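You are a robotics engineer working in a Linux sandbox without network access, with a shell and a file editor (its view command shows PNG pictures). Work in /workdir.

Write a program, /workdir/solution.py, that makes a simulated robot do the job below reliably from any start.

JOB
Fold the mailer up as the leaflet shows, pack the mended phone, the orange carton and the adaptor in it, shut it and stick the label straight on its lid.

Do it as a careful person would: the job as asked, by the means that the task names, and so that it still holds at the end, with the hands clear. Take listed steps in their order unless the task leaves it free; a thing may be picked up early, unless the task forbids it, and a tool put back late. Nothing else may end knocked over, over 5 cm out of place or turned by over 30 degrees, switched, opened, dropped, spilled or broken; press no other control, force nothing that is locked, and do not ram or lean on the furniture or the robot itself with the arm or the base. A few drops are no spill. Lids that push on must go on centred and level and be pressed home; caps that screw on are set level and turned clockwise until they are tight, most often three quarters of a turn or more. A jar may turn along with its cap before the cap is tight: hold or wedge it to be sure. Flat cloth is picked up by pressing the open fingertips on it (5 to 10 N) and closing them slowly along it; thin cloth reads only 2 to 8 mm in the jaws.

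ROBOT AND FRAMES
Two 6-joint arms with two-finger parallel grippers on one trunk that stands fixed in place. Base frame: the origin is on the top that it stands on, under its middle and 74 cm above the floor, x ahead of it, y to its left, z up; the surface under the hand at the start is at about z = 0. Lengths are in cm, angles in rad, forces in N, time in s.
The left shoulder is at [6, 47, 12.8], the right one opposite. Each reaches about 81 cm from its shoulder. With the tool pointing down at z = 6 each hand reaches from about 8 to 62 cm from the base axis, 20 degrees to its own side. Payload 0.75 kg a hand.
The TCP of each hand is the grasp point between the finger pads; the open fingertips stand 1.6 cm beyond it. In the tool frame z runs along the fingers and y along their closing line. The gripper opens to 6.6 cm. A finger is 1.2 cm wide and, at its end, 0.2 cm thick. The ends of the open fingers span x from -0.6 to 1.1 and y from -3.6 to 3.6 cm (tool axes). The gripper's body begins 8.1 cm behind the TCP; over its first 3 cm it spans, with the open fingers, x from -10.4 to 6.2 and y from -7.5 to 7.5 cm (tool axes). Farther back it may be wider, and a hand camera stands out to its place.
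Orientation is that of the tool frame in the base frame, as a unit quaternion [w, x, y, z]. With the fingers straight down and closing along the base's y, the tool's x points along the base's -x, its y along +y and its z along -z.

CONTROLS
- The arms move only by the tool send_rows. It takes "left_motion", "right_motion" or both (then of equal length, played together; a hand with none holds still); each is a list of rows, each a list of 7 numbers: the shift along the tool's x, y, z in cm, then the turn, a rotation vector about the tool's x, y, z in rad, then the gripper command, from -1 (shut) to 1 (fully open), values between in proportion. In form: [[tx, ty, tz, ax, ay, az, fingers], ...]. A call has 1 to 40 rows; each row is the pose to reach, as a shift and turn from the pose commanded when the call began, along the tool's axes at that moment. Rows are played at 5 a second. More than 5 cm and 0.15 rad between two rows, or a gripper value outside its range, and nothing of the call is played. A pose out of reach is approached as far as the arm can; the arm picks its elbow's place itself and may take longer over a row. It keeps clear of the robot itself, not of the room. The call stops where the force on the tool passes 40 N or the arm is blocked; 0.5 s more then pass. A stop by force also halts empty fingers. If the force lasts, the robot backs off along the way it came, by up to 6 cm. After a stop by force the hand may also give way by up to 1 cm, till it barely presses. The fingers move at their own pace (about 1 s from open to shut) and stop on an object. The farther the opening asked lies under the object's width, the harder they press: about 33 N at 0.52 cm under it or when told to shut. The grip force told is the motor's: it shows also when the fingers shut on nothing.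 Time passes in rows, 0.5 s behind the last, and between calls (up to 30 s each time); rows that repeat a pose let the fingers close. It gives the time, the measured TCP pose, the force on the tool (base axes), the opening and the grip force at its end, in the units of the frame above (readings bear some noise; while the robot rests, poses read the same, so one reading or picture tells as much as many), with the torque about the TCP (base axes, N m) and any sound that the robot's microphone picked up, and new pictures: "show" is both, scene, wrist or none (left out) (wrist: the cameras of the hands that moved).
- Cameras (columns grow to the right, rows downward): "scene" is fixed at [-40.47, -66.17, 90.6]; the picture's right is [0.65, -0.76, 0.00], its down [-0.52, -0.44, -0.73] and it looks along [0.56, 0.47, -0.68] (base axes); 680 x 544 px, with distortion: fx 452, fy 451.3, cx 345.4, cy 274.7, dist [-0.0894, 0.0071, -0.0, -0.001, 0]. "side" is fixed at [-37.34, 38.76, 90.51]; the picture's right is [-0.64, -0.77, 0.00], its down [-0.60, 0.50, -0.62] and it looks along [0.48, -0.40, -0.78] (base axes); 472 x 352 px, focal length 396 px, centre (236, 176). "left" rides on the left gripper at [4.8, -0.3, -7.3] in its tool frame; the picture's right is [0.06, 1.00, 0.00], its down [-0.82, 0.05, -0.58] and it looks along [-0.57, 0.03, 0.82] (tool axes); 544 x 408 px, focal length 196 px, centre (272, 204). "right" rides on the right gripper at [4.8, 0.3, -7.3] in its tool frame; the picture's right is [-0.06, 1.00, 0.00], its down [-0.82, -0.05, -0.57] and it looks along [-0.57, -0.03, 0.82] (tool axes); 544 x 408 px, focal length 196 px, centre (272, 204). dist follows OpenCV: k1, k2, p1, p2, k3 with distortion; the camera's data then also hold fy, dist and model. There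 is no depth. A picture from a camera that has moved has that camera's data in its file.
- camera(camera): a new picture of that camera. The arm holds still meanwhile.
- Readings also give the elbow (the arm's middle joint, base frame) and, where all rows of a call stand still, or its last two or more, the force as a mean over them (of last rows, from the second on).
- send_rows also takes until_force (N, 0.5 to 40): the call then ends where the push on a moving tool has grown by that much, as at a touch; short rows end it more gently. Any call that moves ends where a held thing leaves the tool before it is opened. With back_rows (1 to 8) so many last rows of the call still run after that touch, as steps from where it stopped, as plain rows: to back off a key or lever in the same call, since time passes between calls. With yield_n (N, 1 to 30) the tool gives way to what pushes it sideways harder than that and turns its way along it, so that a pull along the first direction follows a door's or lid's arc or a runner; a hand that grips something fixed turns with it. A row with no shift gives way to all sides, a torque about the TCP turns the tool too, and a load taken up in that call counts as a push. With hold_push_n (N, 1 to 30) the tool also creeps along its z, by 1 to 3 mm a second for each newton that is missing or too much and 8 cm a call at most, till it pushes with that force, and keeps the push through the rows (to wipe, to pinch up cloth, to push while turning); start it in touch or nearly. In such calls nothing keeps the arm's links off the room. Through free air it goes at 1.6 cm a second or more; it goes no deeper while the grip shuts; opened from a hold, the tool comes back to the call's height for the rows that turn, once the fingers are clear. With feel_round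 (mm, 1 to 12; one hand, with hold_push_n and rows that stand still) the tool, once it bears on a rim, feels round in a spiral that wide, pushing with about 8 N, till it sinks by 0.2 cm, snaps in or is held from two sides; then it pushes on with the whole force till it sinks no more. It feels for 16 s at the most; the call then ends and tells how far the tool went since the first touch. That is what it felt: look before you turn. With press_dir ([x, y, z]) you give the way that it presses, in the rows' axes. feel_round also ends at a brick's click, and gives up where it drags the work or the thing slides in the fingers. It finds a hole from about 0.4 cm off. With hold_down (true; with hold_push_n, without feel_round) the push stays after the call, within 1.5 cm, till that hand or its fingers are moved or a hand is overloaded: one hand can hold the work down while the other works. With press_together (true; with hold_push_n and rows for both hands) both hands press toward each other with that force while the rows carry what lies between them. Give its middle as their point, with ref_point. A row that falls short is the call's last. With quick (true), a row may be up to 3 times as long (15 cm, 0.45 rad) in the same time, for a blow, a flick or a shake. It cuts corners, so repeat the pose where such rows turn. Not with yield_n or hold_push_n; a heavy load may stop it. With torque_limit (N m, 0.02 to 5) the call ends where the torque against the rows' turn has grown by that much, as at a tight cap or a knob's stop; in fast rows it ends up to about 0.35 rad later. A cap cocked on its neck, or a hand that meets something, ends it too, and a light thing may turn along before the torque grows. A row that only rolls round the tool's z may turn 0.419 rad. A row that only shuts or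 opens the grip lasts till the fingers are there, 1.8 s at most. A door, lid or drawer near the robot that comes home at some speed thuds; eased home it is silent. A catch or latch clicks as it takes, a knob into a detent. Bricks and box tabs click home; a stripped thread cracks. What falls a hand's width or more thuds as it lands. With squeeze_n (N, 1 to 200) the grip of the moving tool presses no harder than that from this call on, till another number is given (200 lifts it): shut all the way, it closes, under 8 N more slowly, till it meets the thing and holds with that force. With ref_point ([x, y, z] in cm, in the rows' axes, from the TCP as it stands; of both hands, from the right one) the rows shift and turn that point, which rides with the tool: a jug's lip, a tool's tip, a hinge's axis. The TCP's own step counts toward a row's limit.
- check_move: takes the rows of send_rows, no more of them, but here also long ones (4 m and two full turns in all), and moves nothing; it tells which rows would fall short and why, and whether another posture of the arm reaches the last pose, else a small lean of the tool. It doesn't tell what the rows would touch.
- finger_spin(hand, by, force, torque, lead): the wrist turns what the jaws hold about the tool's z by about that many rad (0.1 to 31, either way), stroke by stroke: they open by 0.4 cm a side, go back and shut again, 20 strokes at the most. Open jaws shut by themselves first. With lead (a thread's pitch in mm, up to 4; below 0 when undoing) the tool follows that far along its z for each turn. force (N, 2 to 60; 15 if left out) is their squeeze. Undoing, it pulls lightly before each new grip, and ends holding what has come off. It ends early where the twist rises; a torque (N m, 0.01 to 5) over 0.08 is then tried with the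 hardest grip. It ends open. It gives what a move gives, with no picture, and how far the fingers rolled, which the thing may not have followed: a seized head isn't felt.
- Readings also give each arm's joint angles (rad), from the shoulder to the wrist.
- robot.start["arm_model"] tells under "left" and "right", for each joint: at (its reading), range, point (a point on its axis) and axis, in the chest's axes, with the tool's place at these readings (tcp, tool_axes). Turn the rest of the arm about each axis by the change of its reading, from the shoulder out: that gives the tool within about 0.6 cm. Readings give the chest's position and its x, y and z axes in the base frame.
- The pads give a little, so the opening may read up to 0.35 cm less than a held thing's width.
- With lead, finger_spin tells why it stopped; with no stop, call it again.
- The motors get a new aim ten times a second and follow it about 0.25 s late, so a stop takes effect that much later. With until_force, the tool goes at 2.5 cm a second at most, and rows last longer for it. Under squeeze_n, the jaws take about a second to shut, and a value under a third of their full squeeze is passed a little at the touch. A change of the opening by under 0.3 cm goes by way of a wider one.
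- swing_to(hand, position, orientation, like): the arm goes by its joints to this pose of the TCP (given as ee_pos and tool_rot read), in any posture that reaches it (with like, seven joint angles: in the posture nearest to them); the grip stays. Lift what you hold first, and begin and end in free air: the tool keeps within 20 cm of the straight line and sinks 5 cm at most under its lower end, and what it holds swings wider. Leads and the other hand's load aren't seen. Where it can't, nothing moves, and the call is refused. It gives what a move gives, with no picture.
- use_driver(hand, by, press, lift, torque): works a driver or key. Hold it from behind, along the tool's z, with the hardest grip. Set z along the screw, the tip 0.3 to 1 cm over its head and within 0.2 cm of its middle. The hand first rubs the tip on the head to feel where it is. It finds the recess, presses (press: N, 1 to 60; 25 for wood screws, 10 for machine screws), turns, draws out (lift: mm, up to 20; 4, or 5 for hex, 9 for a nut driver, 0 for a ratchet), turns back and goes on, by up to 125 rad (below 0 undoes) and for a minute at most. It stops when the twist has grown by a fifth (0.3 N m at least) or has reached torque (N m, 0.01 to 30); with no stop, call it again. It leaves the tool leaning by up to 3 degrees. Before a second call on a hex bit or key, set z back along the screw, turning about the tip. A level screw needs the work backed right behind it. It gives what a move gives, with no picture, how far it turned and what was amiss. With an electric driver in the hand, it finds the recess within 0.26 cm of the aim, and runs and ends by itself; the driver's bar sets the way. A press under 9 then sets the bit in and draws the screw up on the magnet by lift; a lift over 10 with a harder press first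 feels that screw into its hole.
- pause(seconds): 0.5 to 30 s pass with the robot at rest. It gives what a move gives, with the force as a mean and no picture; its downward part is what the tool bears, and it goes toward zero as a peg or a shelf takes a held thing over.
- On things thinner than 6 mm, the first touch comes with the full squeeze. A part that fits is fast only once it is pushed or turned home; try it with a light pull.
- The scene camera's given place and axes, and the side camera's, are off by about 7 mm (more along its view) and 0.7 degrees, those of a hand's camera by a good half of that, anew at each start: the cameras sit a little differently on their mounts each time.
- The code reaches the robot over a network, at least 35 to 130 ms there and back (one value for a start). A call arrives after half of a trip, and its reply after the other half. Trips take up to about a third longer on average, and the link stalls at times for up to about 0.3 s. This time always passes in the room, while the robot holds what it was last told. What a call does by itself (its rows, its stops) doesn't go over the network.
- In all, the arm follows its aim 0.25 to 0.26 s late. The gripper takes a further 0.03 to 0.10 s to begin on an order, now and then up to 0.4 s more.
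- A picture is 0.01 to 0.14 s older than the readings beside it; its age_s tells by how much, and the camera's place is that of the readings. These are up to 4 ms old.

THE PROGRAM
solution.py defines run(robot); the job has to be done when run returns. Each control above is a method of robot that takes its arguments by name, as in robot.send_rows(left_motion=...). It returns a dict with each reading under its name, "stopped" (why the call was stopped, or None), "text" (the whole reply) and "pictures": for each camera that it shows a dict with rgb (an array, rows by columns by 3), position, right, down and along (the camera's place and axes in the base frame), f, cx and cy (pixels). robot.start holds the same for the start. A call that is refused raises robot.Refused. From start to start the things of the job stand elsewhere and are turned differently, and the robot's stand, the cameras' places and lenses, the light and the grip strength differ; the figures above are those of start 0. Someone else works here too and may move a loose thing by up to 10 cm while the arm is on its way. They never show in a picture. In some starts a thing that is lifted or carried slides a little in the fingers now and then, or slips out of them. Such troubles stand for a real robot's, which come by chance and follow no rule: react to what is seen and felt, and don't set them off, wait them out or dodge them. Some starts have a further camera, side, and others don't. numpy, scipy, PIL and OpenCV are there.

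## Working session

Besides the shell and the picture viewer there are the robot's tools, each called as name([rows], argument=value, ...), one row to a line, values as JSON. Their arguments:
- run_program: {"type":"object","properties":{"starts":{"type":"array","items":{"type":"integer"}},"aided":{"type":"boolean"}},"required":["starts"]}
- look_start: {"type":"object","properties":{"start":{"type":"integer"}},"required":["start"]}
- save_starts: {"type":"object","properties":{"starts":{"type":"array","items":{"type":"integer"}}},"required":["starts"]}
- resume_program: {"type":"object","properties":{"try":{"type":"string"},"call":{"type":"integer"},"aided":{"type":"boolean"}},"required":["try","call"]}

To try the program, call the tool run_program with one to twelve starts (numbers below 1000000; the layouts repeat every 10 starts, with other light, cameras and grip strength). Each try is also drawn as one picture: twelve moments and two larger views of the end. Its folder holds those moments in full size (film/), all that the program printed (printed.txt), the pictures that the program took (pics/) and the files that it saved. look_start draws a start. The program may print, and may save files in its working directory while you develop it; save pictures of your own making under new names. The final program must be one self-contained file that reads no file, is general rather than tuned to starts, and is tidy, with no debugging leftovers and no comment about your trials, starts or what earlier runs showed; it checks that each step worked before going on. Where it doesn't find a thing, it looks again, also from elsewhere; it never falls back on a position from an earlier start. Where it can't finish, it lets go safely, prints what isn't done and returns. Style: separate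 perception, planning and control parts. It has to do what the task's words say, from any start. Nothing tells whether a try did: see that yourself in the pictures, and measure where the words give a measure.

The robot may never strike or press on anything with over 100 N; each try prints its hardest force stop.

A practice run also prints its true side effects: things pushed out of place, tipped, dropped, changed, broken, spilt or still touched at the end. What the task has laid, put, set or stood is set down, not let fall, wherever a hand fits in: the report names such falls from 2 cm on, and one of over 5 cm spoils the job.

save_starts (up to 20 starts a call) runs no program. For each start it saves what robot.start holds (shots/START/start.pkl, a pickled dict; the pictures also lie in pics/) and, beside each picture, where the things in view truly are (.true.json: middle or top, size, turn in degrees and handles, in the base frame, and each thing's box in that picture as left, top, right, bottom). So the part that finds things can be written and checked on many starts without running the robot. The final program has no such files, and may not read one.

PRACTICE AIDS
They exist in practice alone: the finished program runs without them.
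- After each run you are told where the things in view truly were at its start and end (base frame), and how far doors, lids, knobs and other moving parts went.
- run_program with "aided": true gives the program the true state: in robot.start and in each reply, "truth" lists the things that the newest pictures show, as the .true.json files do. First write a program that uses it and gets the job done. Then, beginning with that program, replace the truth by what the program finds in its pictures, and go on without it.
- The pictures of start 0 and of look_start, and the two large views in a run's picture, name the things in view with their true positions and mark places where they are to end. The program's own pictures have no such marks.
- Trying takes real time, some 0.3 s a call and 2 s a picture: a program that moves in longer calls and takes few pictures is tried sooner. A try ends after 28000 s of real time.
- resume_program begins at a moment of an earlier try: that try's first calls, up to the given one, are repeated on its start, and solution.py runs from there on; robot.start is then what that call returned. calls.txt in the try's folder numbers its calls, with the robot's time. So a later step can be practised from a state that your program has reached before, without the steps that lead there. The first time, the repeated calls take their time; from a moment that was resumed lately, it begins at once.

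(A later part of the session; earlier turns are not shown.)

```bash
cd /workdir; cat src/35_moves.py src/40_control.py
```

```text
# ---- the hands' paths, in the mailer's frame ----

def look_up(table, x):
    """The other columns of a table at a value of its first."""
    first, *others = np.array(table, float).T
    return [np.interp(x, first, column) for column in others]


def finger_at(point, axes, gap, towards):
    """The waypoint (tip pose, opening) that puts the finger on the side `towards` at a point."""
    return Pose(point, axes) @ Pose((0, -np.sign(axes[:, 1] @ towards) * gap / 2, 0)), gap


def backed(waypoint, distance):
    return waypoint[0] @ Pose((0, 0, -distance)), waypoint[1]


def raised(waypoint, height):
    return waypoint[0].shifted(height * EZ), waypoint[1]


def opened(waypoint, gap):
    return waypoint[0], gap


SHUT_FINGER_EDGES = np.array([(x, s * y, -depth) for depth in np.arange(0, 8, 0.1) for s in (1, -1)
                              for x in (-0.5 - 0.31 * depth, 0.5 + 0.24 * depth)
                              for y in (0.073 * depth, 0.23 + 0.34 * depth)])


def stick_behind(angles, panels, u, v, axes):
    """The waypoint at which the shut fingers just touch the back of level panels, their tip behind a point."""
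    pose = panel_poses(angles)[panels[0]]
    points = SHUT_FINGER_EDGES @ (pose.R.T @ axes).T + (u, v, 0)
    behind = np.any([beside_panel(name, points) == 0 for name in panels], axis=0)
    return Pose(pose @ vec(u, v, -points[behind, 2].max()), axes), 0


# A stance is (azimuth, tilt, camera): see Moves.stance.
# (back wall's angle, distance from its crease, v, azimuth, tilt)
BACK_WALL_UP = [(25, 13.9, 14, 90, 56), (38, 13.9, 13.8, 80, 62), (52, 13.5, 13.3, 65, 72), (70, 12, 12, 55, 72),
                (85, 9, 8, 55, 62), (100, 6, 5, 55, 52), (115, 6, 4, 52, 48), (130, 6, 3, 50, 45),
                (145, 6, 3, 45, 42), (160, 6, 3, 45, 42), (170, 6, 3, 45, 42)]
BACK_WALL_RELEASE = [(150, 6, 4, 50, 45), (130, 6, 4, 50, 45), (110, 6, 4, 50, 45), (90, 6, 4, 50, 45), (65, 6, 6, 60, 62)]
# Strokes of (ear's angle, stance). The lid is in the way of a back ear, so that takes two.
EAR_STROKES = {"front": [[(-15, 150, 25, -60), (15, 140, 22, -60), (45, 120, 22, -30), (75, 100, 22, 0),
                          (105, 100, 22, 0), (135, 80, 20, 0), (170, 60, 22, 0)]],
               "back": [[(-15, 65, 52, 120), (20, 72, 52, 125), (105, 80, 52, 150)],
                        [(35, 165, 40, 10), (90, 165, 33, 0), (170, 168, 33, 0)]]}
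# (outer wall's angle, angle of the two further creases, distance from the base, tilt, camera)
SIDE_UP = [(10, 0, 13.7, 30, 30), (25, 4, 13.2, 30, 30), (45, 6, 12.8, 32, 30), (60, 8, 12.6, 35, 30),
           (75, 10, 12.5, 35, 30), (90, 12, 12.5, 35, 25)]
# (inner wall's angle to the base, distance from its crease, tilt, camera, opening, outer (1) or inner (-1) finger)
SIDE_OVER = [(125, 4.6, 35, 20, 4, 1), (140, 4.5, 37, 18, 4, 1), (148, 4.5, 38, 18, 2, 1), (151, 4.4, 34, 18, 0, 1),
             (152, 4.3, 24, 15, 0, -1), (153, 4.2, 23, 15, 3, -1), (154, 4, 24, 15, 6.6, -1)]
SIDE_DOWN = [(161, 4, 31, 15, 6.3, -1), (170, 4, 32, 15, 5.9, -1), (190, 4, 28, 12, 5.7, -1),
             (210, 4, 20, 8, 4.9, -1), (230, 4.2, 12, 4, 3.8, -1)]
# (wing's angle, lid's angle, stance)
WING_STROKE = [(-15, 8, 45, 45, 170), (15, 8, 45, 45, 170), (45, 8, 60, 28, 150), (75, 3, 75, 25, 150),
               (105, 3, 115, 25, 125), (135, -5, 135, 25, 120), (155, -8, 150, 35, 120), (176, -8, 165, 45, 120)]
# For each thing its v in the box, and the way (u, z, lean) of the middle of its underside.
WAYS_IN = {"phone": (1.5, [(-1.3, 9, 22), (0.3, 5.5, 19), (3.1, 2.2, 18), (3.4, 1.15, 18)]),
           "carton": (4, [(-1.5, 9, 22), (-1.1, 5.5, 10), (-1.4, 2.8, 0), (-1.7, 0.8, -2)]),
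           "adaptor": (-3.8, [(-1.5, 9, 22), (-1.1, 5.5, 10), (-1.4, 2.8, 0), (-1.7, 0.5, -1)])}
GRASP_HEIGHT = 0.5
# (lid's angle from shut, tuck flap's angle, the fingers' distances from their crease on lid and flap, tilt)
LID_DOWN = [(99, 59, 1.5, 4.2, 40), (92, 88, 2, 4.3, 40), (70, 100, 3, 4.3, 35), (45, 110, 4, 4.2, 25),
            (33, 110, 4, 4, 20), (22, 100, 4, 3.3, 15)]
# (lid's angle from shut, distance from the flap's crease, lean, tilt)
LID_HOME = [(15, 3.5, 15, 10), (8, 3, 8, 5), (0, 3, 0, 0)]
LID_TOP, LID_MIDDLE = 7.15, 0.2


class Moves:
    """Waypoints for one hand. The figures are the left hand's; for the right hand they are mirrored."""

    def __init__(self, side):
        self.side, self.suffix = side, "L" if side > 0 else "R"
        self.mirror, self.outward = vec(1, side, 1), side * EY

    def stance(self, azimuth, tilt, camera):
        """Tool axes: the hand leans by tilt towards azimuth, and its camera looks from the heading `camera`."""
        body = vec(cosd(azimuth) * sind(tilt), sind(azimuth) * sind(tilt), cosd(tilt))
        return tool_axes(-self.mirror * body, self.mirror * vec(cosd(camera), sind(camera), 0))

    def at(self, u, v, z, stance, gap=0):
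        return Pose(self.mirror * (u, v, z), self.stance(*stance)), gap

    def parked(self):
        """In the base frame."""
        return self.at(26, 30, 27, (0, 0, 135), FULL_OPENING)

    def over_blank(self):
        """Varied poses from which the hand's camera sees the blank, in base axes from its middle."""
        return [self.at(4, 4, 20, (0, 0, 180), FULL_OPENING), self.at(4, 12, 12, (160, 30, 117), FULL_OPENING),
                self.at(12, 4, 15, (0, 0, 59), FULL_OPENING), self.at(6, 12, 11, (29, 32, 31), FULL_OPENING),
                self.at(8, -4, 13, (90, 31, 180), FULL_OPENING)]

    def lookouts(self):
        """Poses, in the base frame, from which the hand's camera looks down on its side of the table."""
        return [self.at(x, y, 22, (azimuth, 25, azimuth + 180), FULL_OPENING)
                for x, y, azimuth in ((22, 29, -50), (27, 42, -15), (10, 22, -80), (30, 15, -50))]

    def in_notch(self, slack=0.0, z=0.0):
        """Shut fingers in the notch between a back ear and a wing."""
        return self.at(13.8 + slack / 4, 12.3 + slack, z, (90, -7, 0))

    # -- holding --

    def on_back_wall(self):
        return self.at(8.9, -3.5, CARD, (85, 35, 170))

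    def on_base(self):
        return self.at(0, -2, CARD, (70, 35, 136))

    def on_base_from_front(self):
        return self.at(-3.3, 4, CARD, (165, 42, 0), 5)

    def on_base_at_back(self):
        return self.at(3, -1, CARD, (100, 30, 0))

    def round_front_wall(self, angle, height=5.3, gap=0):
        pose, _ = self.at(-HALF_DEPTH, 6, CARD / 2 + height, (90, 25, 90))
        return hinge(vec(-HALF_DEPTH, 0, CARD / 2), EY, angle - 90) @ pose, gap

    # -- front and back wall --

    def before_edge(self, distance, z, base_angle=0):
        """One finger before the blank's front edge, which is tipped up about the back crease."""
        edge = hinge(vec(HALF_DEPTH, 0, 0), EY, base_angle) @ (self.mirror * (-13.25, 6, 0))
        return finger_at(edge + (-distance, 0, z), self.stance(180, 8, 90), 5, -EX)

    def at_front(self, u, z):
        axes = turn(EY, -35) @ self.stance(90, 25, 90)
        return finger_at(self.mirror * (u, 7, z), axes, 3, -EX)

    def behind_front_wall(self, angle):
        u, _, z = panel_poses({"front": angle})["front"] @ vec(-HALF_DEPTH - 5.5, 0, -0.05)
        return self.at_front(u, z)

    def under_wing(self, outside=0.0, z=0.8):
        return self.at(19.8, 14 + outside, z, (90, 52, 90))

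    def behind_back_wall(self, angle, distance, v, azimuth, tilt):
        panels = ["back", "backear" + self.suffix, "lid", "wing" + self.suffix]
        return stick_behind({"back": angle}, panels, HALF_DEPTH + distance, self.side * v,
                            self.stance(azimuth, tilt, azimuth))

    # -- ears --

    def round_back_ear(self, wall_angle, ear_angle, gap=0):
        name = "backear" + self.suffix
        pose, _ = self.at(HALF_DEPTH, 13.6, CARD / 2 + 3.8, (90, 40, 90))
        on_ear = panel_poses({"back": 90})["back"].inv() @ pose
        return panel_poses({"back": wall_angle, name: ear_angle})[name] @ on_ear, gap

    def behind_ear(self, wall, stroke, angle, wall_angle=86):
        name = wall + "ear" + self.suffix
        return stick_behind({wall: wall_angle, name: angle}, [name], 9.15 if wall == "back" else -9.15,
                            self.side * 14.3, self.stance(*look_up(stroke, angle)))

    # -- side walls --

    def on_inner_wall(self, outer, top, inner, distance):
        names = [name + self.suffix for name in ("outer", "top", "inner")]
        return panel_poses(dict(zip(names, (outer, top, inner))))[names[2]] @ (self.mirror * (-1.2, 18.1 + distance, -0.05))

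    def under_side(self, v, z):
        return finger_at(self.mirror * (-1.2, v, z), self.stance(90, 30, 30), 4, self.outward)

    def raising_side(self, outer, bend, distance, tilt, camera):
        axes = turn(EY, -5 * outer / 90) @ self.stance(90, tilt, camera)
        return finger_at(self.on_inner_wall(outer, bend, bend, distance - 7.8), axes, 4, self.outward)

    def curling_side(self, angle, distance, tilt, camera, gap, finger):
        top = min(angle - 102, 92)
        axes = turn(EY, -5) @ self.stance(90, tilt, camera)
        return finger_at(self.on_inner_wall(90, top, angle - 90 - top, distance), axes, gap, finger * self.outward)

    def astride_side(self, z, gap):
        return finger_at(self.mirror * (-1.2, 10.5, z), turn(EY, -5) @ self.stance(90, 0, 0), gap, self.outward)

    def on_ridge(self, u=-2.0):
        return self.at(u, 9.65, 7.6, (90, 0, 60))

    # -- wings, tuck flap and lid --

    def behind_wing(self, angle, lid_angle=None):
        name = "wing" + self.suffix
        usual, *stance = look_up(WING_STROKE, angle)
        angles = {"back": 86, "lid": usual if lid_angle is None else lid_angle, name: angle}
        return stick_behind(angles, [name], 18.3, self.side * 13.8, self.stance(*stance))

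    def round_tuck(self, lid_angle, tuck_angle, gap=0):
        axes = tool_axes(-EX * cosd(20) - self.outward * sind(20), self.outward)
        return panel_poses({"back": 85, "lid": lid_angle, "tuck": tuck_angle})["tuck"] @ Pose(
            self.mirror * (28.8, 2, CARD / 2), axes), gap

    def astride_lid(self, ajar, tuck_angle, on_lid, on_tuck, tilt):
        """One finger behind the lid and one behind the tuck flap."""
        poses = panel_poses({"back": 86, "lid": 94 - ajar, "tuck": tuck_angle})
        a, b = poses["lid"] @ vec(25.2 - on_lid, 0, 0), poses["tuck"] @ vec(25.2 + on_tuck, 0, 0)
        down = np.cross(EY, unit(a - b))
        down *= -np.sign(down[2])
        return Pose((a + b) / 2, tool_axes(down * cosd(tilt) - self.outward * sind(tilt), self.outward)), np.linalg.norm(a - b)

    def on_lid(self, ajar, distance, lean, tilt):
        point = panel_poses({"back": 87, "lid": 93 - ajar})["lid"] @ vec(25.2 - distance, 0, -CARD / 2)
        return finger_at(point, turn(EY, -lean) @ self.stance(90, tilt, 90), FULL_OPENING, EX)

    # -- packing and labelling --

    def packing(self, name, stage):
        """The tip's pose on the way into the box, for a thing that is held as planned."""
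        v, way = WAYS_IN[name]
        u, z, lean = way[stage]
        return Pose(self.mirror * (u, v, z), turn(EY, -lean)) @ Pose((0, 0, GRASP_HEIGHT), self.stance(0, 0, 90))

    def with_label(self, x, z, elevation, gap=0):
        """The fingers point along x and down; the rear or lower one is at (x, z)."""
        axes = tool_axes(vec(cosd(elevation), 0, -sind(elevation)), self.outward)
        return finger_at(vec(x, 0, z), axes, gap, -EX)

    def dabbing(self, u, v=0.0, height=0.0):
        return self.at(u, v, LID_TOP + height, (60, 30, 150))


# ---- where the mailer is worked on ----

WALLS_UP = {"front": 87, "back": 85}
LEFT_ROLLED = {**WALLS_UP, "outerL": 90, "topL": 85, "innerL": 95, "frontearL": 90, "backearL": 90}
TRAY = {**LEFT_ROLLED, "outerR": 90, "topR": 85, "innerR": 95, "frontearR": 90, "backearR": 90}


def side_keys(moves):
    """The waypoints of the work on one side that need the most room."""
    return ([moves.behind_ear(wall, stroke, angle) for wall, strokes in EAR_STROKES.items() for stroke in strokes
             for angle in (stroke[0][0], stroke[-1][0])]
            + [moves.under_side(26.5, 0.3), moves.curling_side(*SIDE_OVER[0]), moves.on_ridge()]
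            + [moves.raising_side(*row) for row in SIDE_UP[1:5:2]] + [moves.round_front_wall(87, 9, 3)])


def work_phases():
    """For each phase: the mailer's usual place, its shape, and each hand's key waypoints."""
    left, right = Moves(1), Moves(-1)
    walls = {"left": [left.in_notch(), left.on_back_wall(), left.on_base(), left.on_base_at_back(), left.under_wing(3)]
             + [left.behind_back_wall(*row) for row in BACK_WALL_UP[::3]] + side_keys(left),
             "right": [right.in_notch(), right.before_edge(1.5, 0), right.at_front(-15.5, 0.5), right.behind_front_wall(165),
                       right.on_base_from_front(), right.round_front_wall(87, 9, 3)]
             + [right.round_back_ear(90, angle, 3) for angle in (0, -50, -102)]}
    second_side = {"left": [left.round_front_wall(87, 9, 3)] + [left.round_tuck(-5, angle) for angle in (0, 116)],
                   "right": side_keys(right)}
    for hand, moves in (("left", left), ("right", right)):
        second_side[hand] += [moves.behind_wing(angle) for angle in (-25, 75, 176)]
    packing = {"left": [(left.packing(name, stage), 6) for name in ITEMS for stage in (0, -1)]
               + [backed(left.astride_lid(*LID_DOWN[0]), 4), left.astride_lid(*LID_DOWN[1]), left.dabbing(3)],
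               "right": [right.with_label(-2, LID_TOP + 8, 42), right.with_label(-8, LID_TOP + 2, 42, 2)]}
    return {"walls": (flat_pose(25, -2, 0), {}, walls),
            "second side": (flat_pose(23, 5, 0), LEFT_ROLLED, second_side),
            "packing": (flat_pose(28, 2, 0), TRAY, packing)}


def swept_balls(place, angles, keys):
    """The room that the mailer and the grippers take up in a phase."""
    edges = place @ folded_edges(angles)
    return np.vstack([np.c_[edges, np.full(len(edges), 0.3)]]
                     + [hand_balls(place @ pose, gap) for waypoints in keys.values() for pose, gap in waypoints])


def choose_place(hands, phase, room):
    """The place nearest to a phase's usual one at which everything has room and is within reach."""
    usual, angles, keys = phase
    balls = swept_balls(Pose(), angles, keys)
    steps = sorted(product(range(-6, 5), range(-8, 13), range(-20, 21, 5)), key=lambda d: d[0] ** 2 + d[1] ** 2 / 2 + d[2] ** 2 / 2)
    for needed in (1.2, 0.4):
        for x, y, yaw in steps:
            place = flat_pose(*usual.p[:2] + (x, y), usual.yaw + yaw)
            if room.clearance(np.c_[place @ balls[:, :3], balls[:, 3]], but=["table"]) > needed and all(
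                    within_reach(hands[name], place @ pose, gap, room) for name in keys for pose, gap in keys[name]):
                return place
    raise Failed("there is no room to work on the mailer")


def within_reach(hand, tip, gap, room):
    joints = posture(hand.model, tip)
    return (joints is not None and joint_margin(hand.model.chain, joints) > 0.1
            and room.clearance(arm_balls(hand.model, joints, gap), but=["table"]) > 0.3)


def slide_route(start, goal, angles, room):
    """Poses by which the mailer slides over the table past what stands on it."""
    edges = folded_edges(angles)
    balls = np.c_[edges, np.full(len(edges), 0.3)]

    def poses(*corners):
        legs = [(a, b.minus(a)) for a, b in zip(corners, corners[1:])]
        return [a.nudged(d * share) for a, d in legs
                for share in np.linspace(0, 1, int(np.linalg.norm(d * [1, 1, 1, 30, 30, 30])) + 2)[1:]]

    def cost(route):
        gaps = [room.gaps(np.c_[pose @ edges, balls[:, 3]]) for pose in route]
        crowding = [max(1.5 - gap[name], 0) ** 2 * (0.2 if name in KEEP_OUT else 1) for gap in gaps for name in room.blocks]
        return len(route) + 10 * sum(crowding)

    ways = product(*[(a, (a + b) / 2, b) for a, b in zip((*start.p[:2], start.yaw), (*goal.p[:2], goal.yaw))])
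    return min((poses(start, flat_pose(*way), goal) for way in ways), key=cost)


def free_spot(hand, name, taken, room):
    """A place to set a thing aside: clear of the balls `taken`, and easy to pick from again."""
    size, shoulder = ITEMS[name], hand.model.chain.points[0]
    for x, y in sorted(product(range(4, 46, 2), range(20, 58, 2)), key=lambda p: (p[0] - 30) ** 2 + (p[1] - 34) ** 2):
        block = Block.standing(x, y, heading(vec(x, y, 0) - shoulder), size)
        if ((block.distances(taken[:, :3]) - taken[:, 3]).min() > 2.5 and room.clearance(block.balls(), but=["table"]) > 3
                and grasp_for(hand, block, room, 1.5)):
            return block
    raise Failed(f"there is no free spot for the {name}")


def grasp_for(hand, block, room, needed=0.0):
    """The best tip pose to take a thing across its width from above, or None."""
    options = []
    for sign in (1, -1):
        tip = Pose((*block.pose.p[:2], block.pose.p[2] - block.size[2] / 2 + GRASP_HEIGHT), tool_axes(-EZ, sign * block.pose.R[:, 0]))
        joints = posture(hand.model, tip)
        if joints is not None and posture(hand.model, tip.shifted(6 * EZ)) is not None:
            clearance = room.clearance(arm_balls(hand.model, joints, FULL_OPENING), but=["table"])
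            if clearance > needed:
                options.append((min(clearance, 2) + joint_margin(hand.model.chain, joints) - abs(joints[5]) / 4, tip))
    return max(options, key=lambda option: option[0])[1] if options else None


# =============================================================================
# Control
# =============================================================================

HANDS = {"left": 1, "right": -1}
ROW_TIME = 0.2


def read_pose(reply, hand):
    w, x, y, z = reply[hand + "_tool_rot"]
    return Pose(reply[hand + "_ee_pos"], Rotation.from_quat([x, y, z, w]).as_matrix())


class Hand:
    """One arm: its model, its latest readings, what it was told and what is wanted of it."""

    def __init__(self, start, name):
        self.name, self.side, self.moves = name, HANDS[name], Moves(HANDS[name])
        self.chain = Chain(start, name)
        camera = View(start["pictures"][name], name).pose
        self.model = ArmModel(self.chain, read_pose(start, name).inv() @ camera)
        self.read(start)
        self.accept_place()
        self.gap, self.load = self.opening, NO_LOAD

    def read(self, reply):
        self.read_tcp = read_pose(reply, self.name)
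        self.joints = self.chain.inverse(self.read_tcp, np.array(reply[self.name + "_joint angles"])[JOINTS])
        self.force = vec(*reply[self.name + "_wrist_force"])
        self.opening = reply[self.name + "_opening"]

    def accept_place(self):
        """After a stop the robot aims at about where it stands."""
        self.aim, self.aim_known, self.wanted = self.read_tcp, False, self.joints.copy()
        self.lean, self.push = np.zeros(6), np.zeros(3)

    @property
    def tip(self):
        return self.model.tip(self.joints)

    @property
    def goal(self):
        return self.model.tip(self.wanted)

    def balls(self):
        return arm_balls(self.model, self.joints, self.opening, self.load)

    def aim_for(self, joints):
        """The TCP pose to command so that the joints, with their sag and friction, get to these angles."""
        step = joints - self.wanted
        self.lean = np.where(np.abs(step) > 3e-4, np.sign(step), self.lean)
        self.wanted = joints
        sag, play = self.chain.sag_and_play(joints)
        lead = self.chain.deflection(joints, self.push)
        self.lean = np.where(np.abs(lead) > 0.2 * play, np.sign(lead), self.lean)
        return self.chain.forward(joints - sag + self.lean * play + lead)

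    def solve(self, tip, seed):
        joints, limits = self.model.joints_for(tip, seed), self.chain.limits
        if (np.abs(self.model.tip(joints).minus(tip)).max() > 0.02
                or (joints < limits[:, 0] + 0.04).any() or (joints > limits[:, 1] - 0.04).any()):
            raise Failed(f"the {self.name} hand cannot reach {tip.p.round(1)}")
        return joints

    def line(self, waypoints, speed):
        """Rows (joints, opening) along straight lines through waypoints (tip pose, opening)."""
        rows, pose, joints, gap = [], self.goal, self.wanted, self.gap
        for end, end_gap in waypoints:
            delta = end.minus(pose)
            count = int(max(np.linalg.norm(delta[:3]) / min(speed * ROW_TIME, 3.0), np.linalg.norm(delta[3:]) / 0.1,
                            abs(end_gap - gap) / 1.4)) + 1
            for k in range(1, count + 1):
                joints = self.solve(pose.nudged(delta * k / count), joints)
                rows.append((joints, gap + (end_gap - gap) * k / count))
            pose, gap = end, end_gap
        return rows

    def through(self, route, gap, speed):
        """Rows along straight lines in joint space."""
        rows, joints = [], self.wanted
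        for end in route:
            count = int(np.linalg.norm((end - joints) * JOINT_REACH) / (speed * ROW_TIME)) + 1
            rows += [(joints + (end - joints) * k / count, gap) for k in range(1, count + 1)]
            joints = end
        return rows


class Rig:
    """Both arms, the cameras and the microphone."""

    def __init__(self, robot):
        self.robot = robot
        self.hands = {name: Hand(robot.start, name) for name in HANDS}
        self.fixed_cameras = {name: None for name in robot.start["pictures"] if name not in HANDS}
        self.clicks = 0

    def call(self, control, **arguments):
        try:
            reply = getattr(self.robot, control)(**arguments)
        except self.robot.Refused as refusal:
            raise Failed(f"{control} was refused: {refusal}") from None
        if control != "camera":
            for hand in self.hands.values():
                hand.read(reply)
        self.clicks += sum(line.count("click") for line in reply["text"].split("\n") if "heard" in line)
        return reply

    def look(self, name):
        view = View(self.call("camera", camera=name)["pictures"][name], name)
        view.arms = np.vstack([hand.balls() for hand in self.hands.values()])
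        if name in HANDS:
            hand = self.hands[name]
            view.joints, view.opening, view.pose = hand.joints, hand.opening, hand.model.camera(hand.joints)
        else:
            view.pose = self.fixed_cameras[name] or view.pose
        return view

    def look_all(self):
        return [self.look(name) for name in [*self.fixed_cameras, *self.hands]]

    def wait(self, seconds):
        self.call("pause", seconds=seconds)

    def swing(self, hand, tip):
        """Goes through free air by the joints; this also makes the commanded pose known."""
        joints = hand.model.joints_for(tip, hand.wanted)
        aim = hand.aim_for(joints)
        x, y, z, w = Rotation.from_matrix(aim.R).as_quat().tolist()
        reply = self.call("swing_to", hand=hand.name, position=aim.p.tolist(), orientation=[w, x, y, z],
                          like=np.insert(joints, 2, 0.0).tolist())
        hand.aim, hand.aim_known = aim, True
        if reply["stopped"]:
            hand.accept_place()
            raise Failed(f"the {hand.name} hand was stopped: {reply['stopped']}")

    def play(self, paths):
        """Plays rows (joints, opening) for one hand or both together."""
        rows, last = [], {hand: hand.aim for hand in paths}
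        for k in range(max(len(path) for path in paths.values())):
            row = {hand: path[min(k, len(path) - 1)] for hand, path in paths.items()}
            aims = {hand: hand.aim_for(joints) for hand, (joints, _) in row.items()}
            steps = {hand: aims[hand].minus(last[hand]) for hand in paths}
            parts = int(max(max(np.linalg.norm(d[:3]) / 4.8, np.linalg.norm(d[3:]) / 0.145) for d in steps.values())) + 1
            rows += [{hand: (last[hand].nudged(steps[hand] * i / parts), row[hand][1]) for hand in paths}
                     for i in range(1, parts + 1)]
            last = aims
        try:
            while rows:
                rows = self.send(rows)
        except Failed:
            for hand in paths:
                hand.accept_place()
            raise

    def send(self, rows):
        """Sends the first of these rows {hand: (aim, opening)} and gives back those that are left."""
        motions = {}
        for hand in rows[0]:
            to_tool, motion = hand.aim.inv(), []
            for row in rows[:40]:
                hand.aim, hand.gap = row[hand]
                step = to_tool @ hand.aim
                motion.append([*step.p.tolist(), *logm(step.R).tolist(), float(np.clip(2 * hand.gap / FULL_OPENING - 1, -1, 1))])
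            motions[hand.name + "_motion"] = motion
        reply = self.call("send_rows", **motions)
        if reply["stopped"] and "left the tool" in reply["stopped"] and not any(len(hand.load) for hand in rows[0]):
            # A panel that slides off empty fingers is no reason to stop.
            rows = rows[int(re.search(r"stopped in row (\d+)", reply["text"]).group(1)) - 1:]
            for hand in rows[0]:
                hand.aim, hand.aim_known = hand.read_tcp, False
            return [{hand: (hand.aim.nudged(aim.minus(hand.aim) / 2), gap) for hand, (aim, gap) in rows[0].items()}] + rows
        if reply["stopped"] or "out of reach" in reply["text"]:
            raise Failed(f"a move ended early: {reply['stopped'] or 'out of reach'}")
        return rows[40:]
```

```bash
cd /workdir; sed -n 1,330p src/50_job.py
```

```text
# =============================================================================
# The job
# =============================================================================

BASE_FRAME = Pose()


class Worker:
    """Looks, moves and holds, with what is known of the table kept up to date."""

    def __init__(self, robot):
        self.rig = Rig(robot)
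        self.left, self.right = self.rig.hands["left"], self.rig.hands["right"]
        self.mailer, self.blocks, self.label = Mailer(), {}, None
        self.holder = None

    # -- looking --

    def observe(self, **expected):
        """Updates the mailer's pose and shape; `expected` are the angles that the last move should have left."""
        self.mailer.track(self.rig.look_all(), expected)

    def angle(self, panel):
        return self.mailer.angles.get(panel, 0.0)

    # -- moving --

    def other(self, hand):
        return self.left if hand is self.right else self.right

    def room(self, hand, but=None):
        return Room({name: block for name, block in self.blocks.items() if name != but},
                    self.mailer.pose, self.mailer.angles, [self.other(hand).balls()])

    def go(self, hand, *waypoints, speed=8.0, frame=None):
        """Straight through waypoints, which are in the mailer's frame unless another is given."""
        frame = frame or self.mailer.pose
        self.rig.play({hand: hand.line([(frame @ pose, gap) for pose, gap in waypoints], speed)})

    def travel(self, hand, waypoint, frame=None, but=None):
        """Through free air, round whatever is in the way."""
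        tip, gap = (frame or self.mailer.pose) @ waypoint[0], waypoint[1]
        joints = posture(hand.model, tip)
        route = joints is not None and plan_route(hand.model, hand.wanted, joints, max(gap, hand.opening),
                                                  self.room(hand, but), hand.load)
        if not route:
            raise Failed(f"the {hand.name} hand has no way to {tip.p.round(1)}")
        self.rig.play({hand: hand.through(route, gap, 22)})
        if not hand.aim_known:
            self.rig.swing(hand, tip)

    def stay(self, hand, gap=None, push=None, rows=2):
        """Changes the opening or the force with which the hand pushes, without moving it."""
        hand.push = hand.push if push is None else push
        self.go(hand, *[(hand.goal, hand.gap if gap is None else gap)] * rows, frame=BASE_FRAME)

    def draw_back(self, hand, distance, rise=0.0):
        """Stops pushing, rises a little and backs away along the fingers."""
        hand.push = np.zeros(3)
        start = raised((hand.goal, hand.gap), rise)
        self.go(hand, start, backed(start, distance), speed=12, frame=BASE_FRAME)

    def park(self, hand):
        pose, gap = hand.moves.parked()
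        self.travel(hand, (pose, 0 if len(hand.load) else gap), BASE_FRAME)

    # -- holding the mailer --

    def press(self, hand, waypoint, force=12):
        """Sets the fingertips on a spot and keeps pushing down."""
        pose, gap = waypoint
        corner = np.abs(pose.R[2, :2]) @ (FINGER_HALF_WIDTH, FINGER_END + gap / 2)
        self.travel(hand, backed(raised(waypoint, 1.8), 1.8))
        self.go(hand, raised(waypoint, corner + 0.5), speed=15)
        self.go(hand, raised(waypoint, corner - 0.15), speed=3)
        self.stay(hand, push=-force * EZ)

    def hold_wall(self, hand):
        """This hand pinches the front wall and holds it upright; then the other one lets go."""
        if self.holder is not hand:
            angle = self.angle("front")
            self.travel(hand, hand.moves.round_front_wall(angle, 9, 3))
            self.go(hand, hand.moves.round_front_wall(angle, gap=3))
            self.stay(hand, gap=0, rows=3)
            if not 0.1 < hand.opening < 0.7:
                raise Failed("the front wall is not in the fingers")
            self.let_go_of_wall()
            self.holder = hand
        self.lean_wall(87)

    def lean_wall(self, angle):
        self.holder.push = self.mailer.pose.R @ vec(3 * (angle > 90), 0, -10)
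        self.go(self.holder, *[self.holder.moves.round_front_wall(angle)] * 2)

    def let_go_of_wall(self):
        hand, self.holder = self.holder, None
        if hand:
            self.stay(hand, push=np.zeros(3), rows=1)
            self.stay(hand, gap=3, rows=1)
            self.draw_back(hand, 4.5)

    def stand_back(self, keep_hold):
        """Takes the hands away from the work after something went wrong."""
        for hand in sorted(self.rig.hands.values(), key=lambda hand: hand is self.holder):
            if hand is self.holder and keep_hold and 0.1 < hand.opening < 0.7:
                continue
            if hand is self.holder:
                self.holder = None
            for move in (lambda: self.stay(hand, hand.gap if len(hand.load) else max(hand.gap, hand.opening + 1), np.zeros(3)),
                         lambda: self.draw_back(hand, 5, 0.5), lambda: self.park(hand)):
                try:
                    move()
                except Failed as trouble:
                    print(f"While standing back: {trouble}.")

    def attempt(self, title, step, done, tries=4):
        """Does a step until its check passes."""
        for attempt in range(tries):
            try:
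                step()
                if done():
                    return
                print(f"{title}: not yet as it should be.")
            except Failed as trouble:
                print(f"{title}: {trouble}.")
            self.stand_back(keep_hold=attempt < 2)
            self.mailer.search(self.rig.look_all())
            if done():
                return
        raise Failed(f"{tries} tries did not do it")


class Job(Worker):
    """The steps of the job."""

    def __init__(self, robot):
        super().__init__(robot)
        self.phases = work_phases()
        self.calibrated, self.places, self.packed, self.clicked = False, {}, set(), set()
        self.carried, self.labelled = None, False

    def steps(self):
        """(title, action, check) in the order of the work."""
        left, right, angle = self.left, self.right, self.angle

        def side(hand):
            s = hand.moves.suffix
            return [(f"turn the {hand.name} {wall} ear in", partial(self.fold_ear, hand, wall),
                     lambda name=wall + "ear" + s: angle(name) > 80) for wall in ("back", "front")] + [
                (f"roll the {hand.name} side over", partial(self.roll_side, hand),
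                 lambda: hand in self.clicked and angle("outer" + s) > 80)]

        def wing(hand):
            return (f"fold the {hand.name} wing", partial(self.fold_wing, hand), lambda: angle("wing" + hand.moves.suffix) > 85)

        def place(phase, move):
            return f"bring the mailer to its place for the {phase}", partial(move, phase), partial(self.in_place, phase)

        return [("find the mailer and the things", self.survey, lambda: self.calibrated and len(self.blocks) == 4),
                place("walls", self.drag_blank),
                ("lift the front edge", self.lift_front_edge, lambda: angle("back") > 8 or angle("front") > 15),
                ("crease the front wall", self.crease_front_wall, lambda: angle("front") > 15),
                ("fold the back wall", self.fold_back_wall, lambda: angle("back") > 60),
                ("fold the front wall", self.fold_front_wall, lambda: angle("front") > 60),
                ("prop the back wall", self.prop_back_wall, lambda: angle("backearR") < -35),
                *side(left), place("second side", partial(self.shift_mailer, left)), *side(right),
                wing(right), wing(left),
                ("fold the tuck flap", self.fold_tuck, lambda: angle("tuck") > 45),
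                place("packing", partial(self.shift_mailer, right)),
                *[(f"pack the {name}", partial(self.pack, name), lambda name=name: name in self.packed) for name in ITEMS],
                ("shut the lid", self.shut_lid, lambda: angle("back") + angle("lid") > 174),
                ("stick the label on", self.stick_label, lambda: self.labelled)]

    # -- finding things --

    def survey(self):
        for hand in self.rig.hands.values():
            self.rig.swing(hand, hand.moves.parked()[0])
        if not self.calibrated:
            self.calibrate()
        self.find_label()
        self.find_items(list(ITEMS))

    def calibrate(self):
        """Finds the flat blank, and uses it to measure the errors of the arms and the cameras."""
        blank, _ = find_blank(self.rig.look_all())
        calibration = Calibration({name: hand.model for name, hand in self.rig.hands.items()}, blank)
        centre = Pose((np.clip(blank.p[0], 18, 28), np.clip(blank.p[1], -10, 5), 0))
        for hand in self.rig.hands.values():
            views = []
            for waypoint in hand.moves.over_blank():
                self.go(hand, waypoint, speed=20, frame=centre)
                views.append(self.rig.look(hand.name))
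            self.go(hand, raised((hand.goal, hand.gap), 10), hand.moves.parked(), speed=20, frame=BASE_FRAME)
            if not calibration.add_hand(hand.name, views):
                raise Failed(f"the {hand.name} camera's pictures do not fit the blank")
        for name in self.rig.fixed_cameras:
            self.rig.fixed_cameras[name] = calibration.fixed_camera(self.rig.look(name))
        self.mailer.pose, self.calibrated = calibration.blank, True

    def lookout_views(self, hand):
        """Pictures from ever more places."""
        views = [self.rig.look(name) for name in self.rig.fixed_cameras]
        for waypoint in hand.moves.lookouts():
            self.travel(hand, waypoint, BASE_FRAME)
            views.append(self.rig.look(hand.name))
            yield views

    def find_items(self, names):
        for views in self.lookout_views(self.left):
            found = {name: locate_item(name, views) for name in names}
            self.blocks.update({name: block for name, block in found.items() if block})
            names = [name for name in names if not found[name]]
            if not names:
                return
        raise Failed(f"the {names[0]} is nowhere to be seen")

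    def find_label(self):
        for views in self.lookout_views(self.right):
            if self.note_label(locate_label(views)):
                return
        raise Failed("the label is nowhere to be seen")

    def note_label(self, label):
        if label:
            self.label = label
            self.blocks["feeder"] = Block.standing(*(label @ vec(FEEDER_BEHIND_LABEL - 1.2, 0, 0))[:2], label.yaw, FEEDER + (2.4, 0, 0))
        return label

    # -- bringing the mailer to where it is worked on --

    def in_place(self, phase):
        if phase not in self.places:
            return False
        off = self.mailer.pose.minus(self.places[phase])
        return np.linalg.norm(off[:2]) < 1.2 and abs(np.degrees(off[5])) < 4

    def drag_blank(self, phase):
        """Clears the way, and draws the flat blank along with a hand in the notch on either side."""
        fixed = Room({"feeder": self.blocks["feeder"]})
        places = {name: choose_place(self.rig.hands, each, fixed) for name, each in self.phases.items()}
        self.places[phase] = places[phase]
        route = slide_route(self.mailer.pose, places[phase], {}, fixed)
        taken = np.vstack([swept_balls(places[name], *each[1:]) for name, each in self.phases.items()]
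                          + [swept_balls(pose, {}, {"left": [self.left.moves.in_notch()]}) for pose in [self.mailer.pose] + route])
        for name in ITEMS:
            if (self.blocks[name].distances(taken[:, :3]) - taken[:, 3]).min() < 1.5:
                spot = free_spot(self.left, name, taken, self.room(self.left, but=name))
                self.pick(name)
                self.set_down(spot)
        hands = self.rig.hands.values()
        for hand in hands:
            self.travel(hand, hand.moves.in_notch(2, 5))
        self.observe()

        def both(waypoints, speed):
            self.rig.play({hand: hand.line(waypoints(hand), speed) for hand in hands})

        def in_notch(hand, place, slack, z):
            return place @ hand.moves.in_notch(slack, z)[0], 0

        start = self.mailer.pose
        both(lambda hand: [in_notch(hand, start, 1.2, 1)], 12)
        both(lambda hand: [in_notch(hand, start, 1.2, -0.3)], 3)
        floor = {hand: hand.tip.p[2] - 0.05 for hand in hands}
        route = slide_route(start, places[phase], {}, fixed)
        both(lambda hand: [in_notch(hand, start, slack, floor[hand]) for slack in (0.8, 0.4, 0)]
             + [in_notch(hand, place, 0, floor[hand]) for place in route], 15)
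        both(lambda hand: [in_notch(hand, places[phase], 0.6, 0.5), in_notch(hand, places[phase], 1, 8)], 8)
        self.mailer.pose = places[phase]
        self.observe()

    def shift_mailer(self, hand, phase):
        """Slides the mailer along by its front wall."""
        room = Room({name: block for name, block in self.blocks.items() if name not in self.packed})
        self.places[phase] = place = choose_place(self.rig.hands, self.phases[phase], room)
        self.hold_wall(hand)
        self.park(self.other(hand))
        self.stay(hand, push=np.zeros(3), rows=1)
        self.observe(front=87)
        grip = self.mailer.pose.inv() @ hand.goal
        route = slide_route(self.mailer.pose, place, self.mailer.angles, room)
        self.go(hand, *[(pose @ grip, 0) for pose in route], speed=6, frame=BASE_FRAME)
        self.mailer.pose = place
        self.observe()

    # -- folding --

    def lift_front_edge(self):
        """With the back wall held down, a finger's pad on the cut front edge tips the blank up about the back crease."""
        hand, edge = self.right, self.right.moves.before_edge
        self.press(self.left, self.left.moves.on_back_wall())
        self.travel(hand, edge(1.5, 4))
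        self.observe()

        def offset():
            u, _, z = (self.mailer.pose.inv() @ hand.tip).p - edge(0, 0)[0].p
            return -u, z

        for top in (30, 54):
            self.go(hand, edge(1.5, 4), edge(0.9, 0.7), speed=15)
            self.go(hand, edge(0.9, -0.4), speed=3)
            floor = offset()[1]
            self.go(hand, edge(-1.45, floor - 0.1), speed=2)
            touch = offset()[0]
            self.go(hand, *[edge(touch - (1.8 if angle < 32 else 0.7), floor, angle) for angle in range(6, top + 1, 6)], speed=10)
            self.go(hand, *[edge(touch + 0.2 * k, floor, top * (1 - k / 8)) for k in range(1, 5)], edge(1.5, floor, 0.35 * top), speed=10)
        self.observe(base=15, back=15)

    def crease_front_wall(self):
        """Bends the front wall just so far that a finger gets under it again once the base lies flat."""
        hand, moves = self.right, self.right.moves
        self.travel(hand, moves.at_front(-15, 6))
        self.go(hand, moves.at_front(-14.5, 0.7), moves.at_front(-12, 0.7), speed=10)
        self.draw_back(self.left, 5, 2)
        self.press(self.left, self.left.moves.on_base())
        self.mailer.angles["base"] = 0
        self.go(hand, *map(moves.behind_front_wall, np.linspace(8, 68, 5)))
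        self.go(hand, *map(moves.behind_front_wall, np.linspace(68, 15, 4)), moves.at_front(-15.5, 2), moves.at_front(-15.5, 8), speed=12)
        self.observe(base=0, front=30, back=15)

    def fold_back_wall(self):
        """Pressing the base down lifts the lid; a hand gets under its wing and folds the back wall far over."""
        hand, moves = self.left, self.left.moves
        self.draw_back(hand, 6, 2)
        self.travel(hand, moves.under_wing(3, 6))
        self.observe(base=self.angle("back"))
        self.press(self.right, self.right.moves.on_base_from_front())
```

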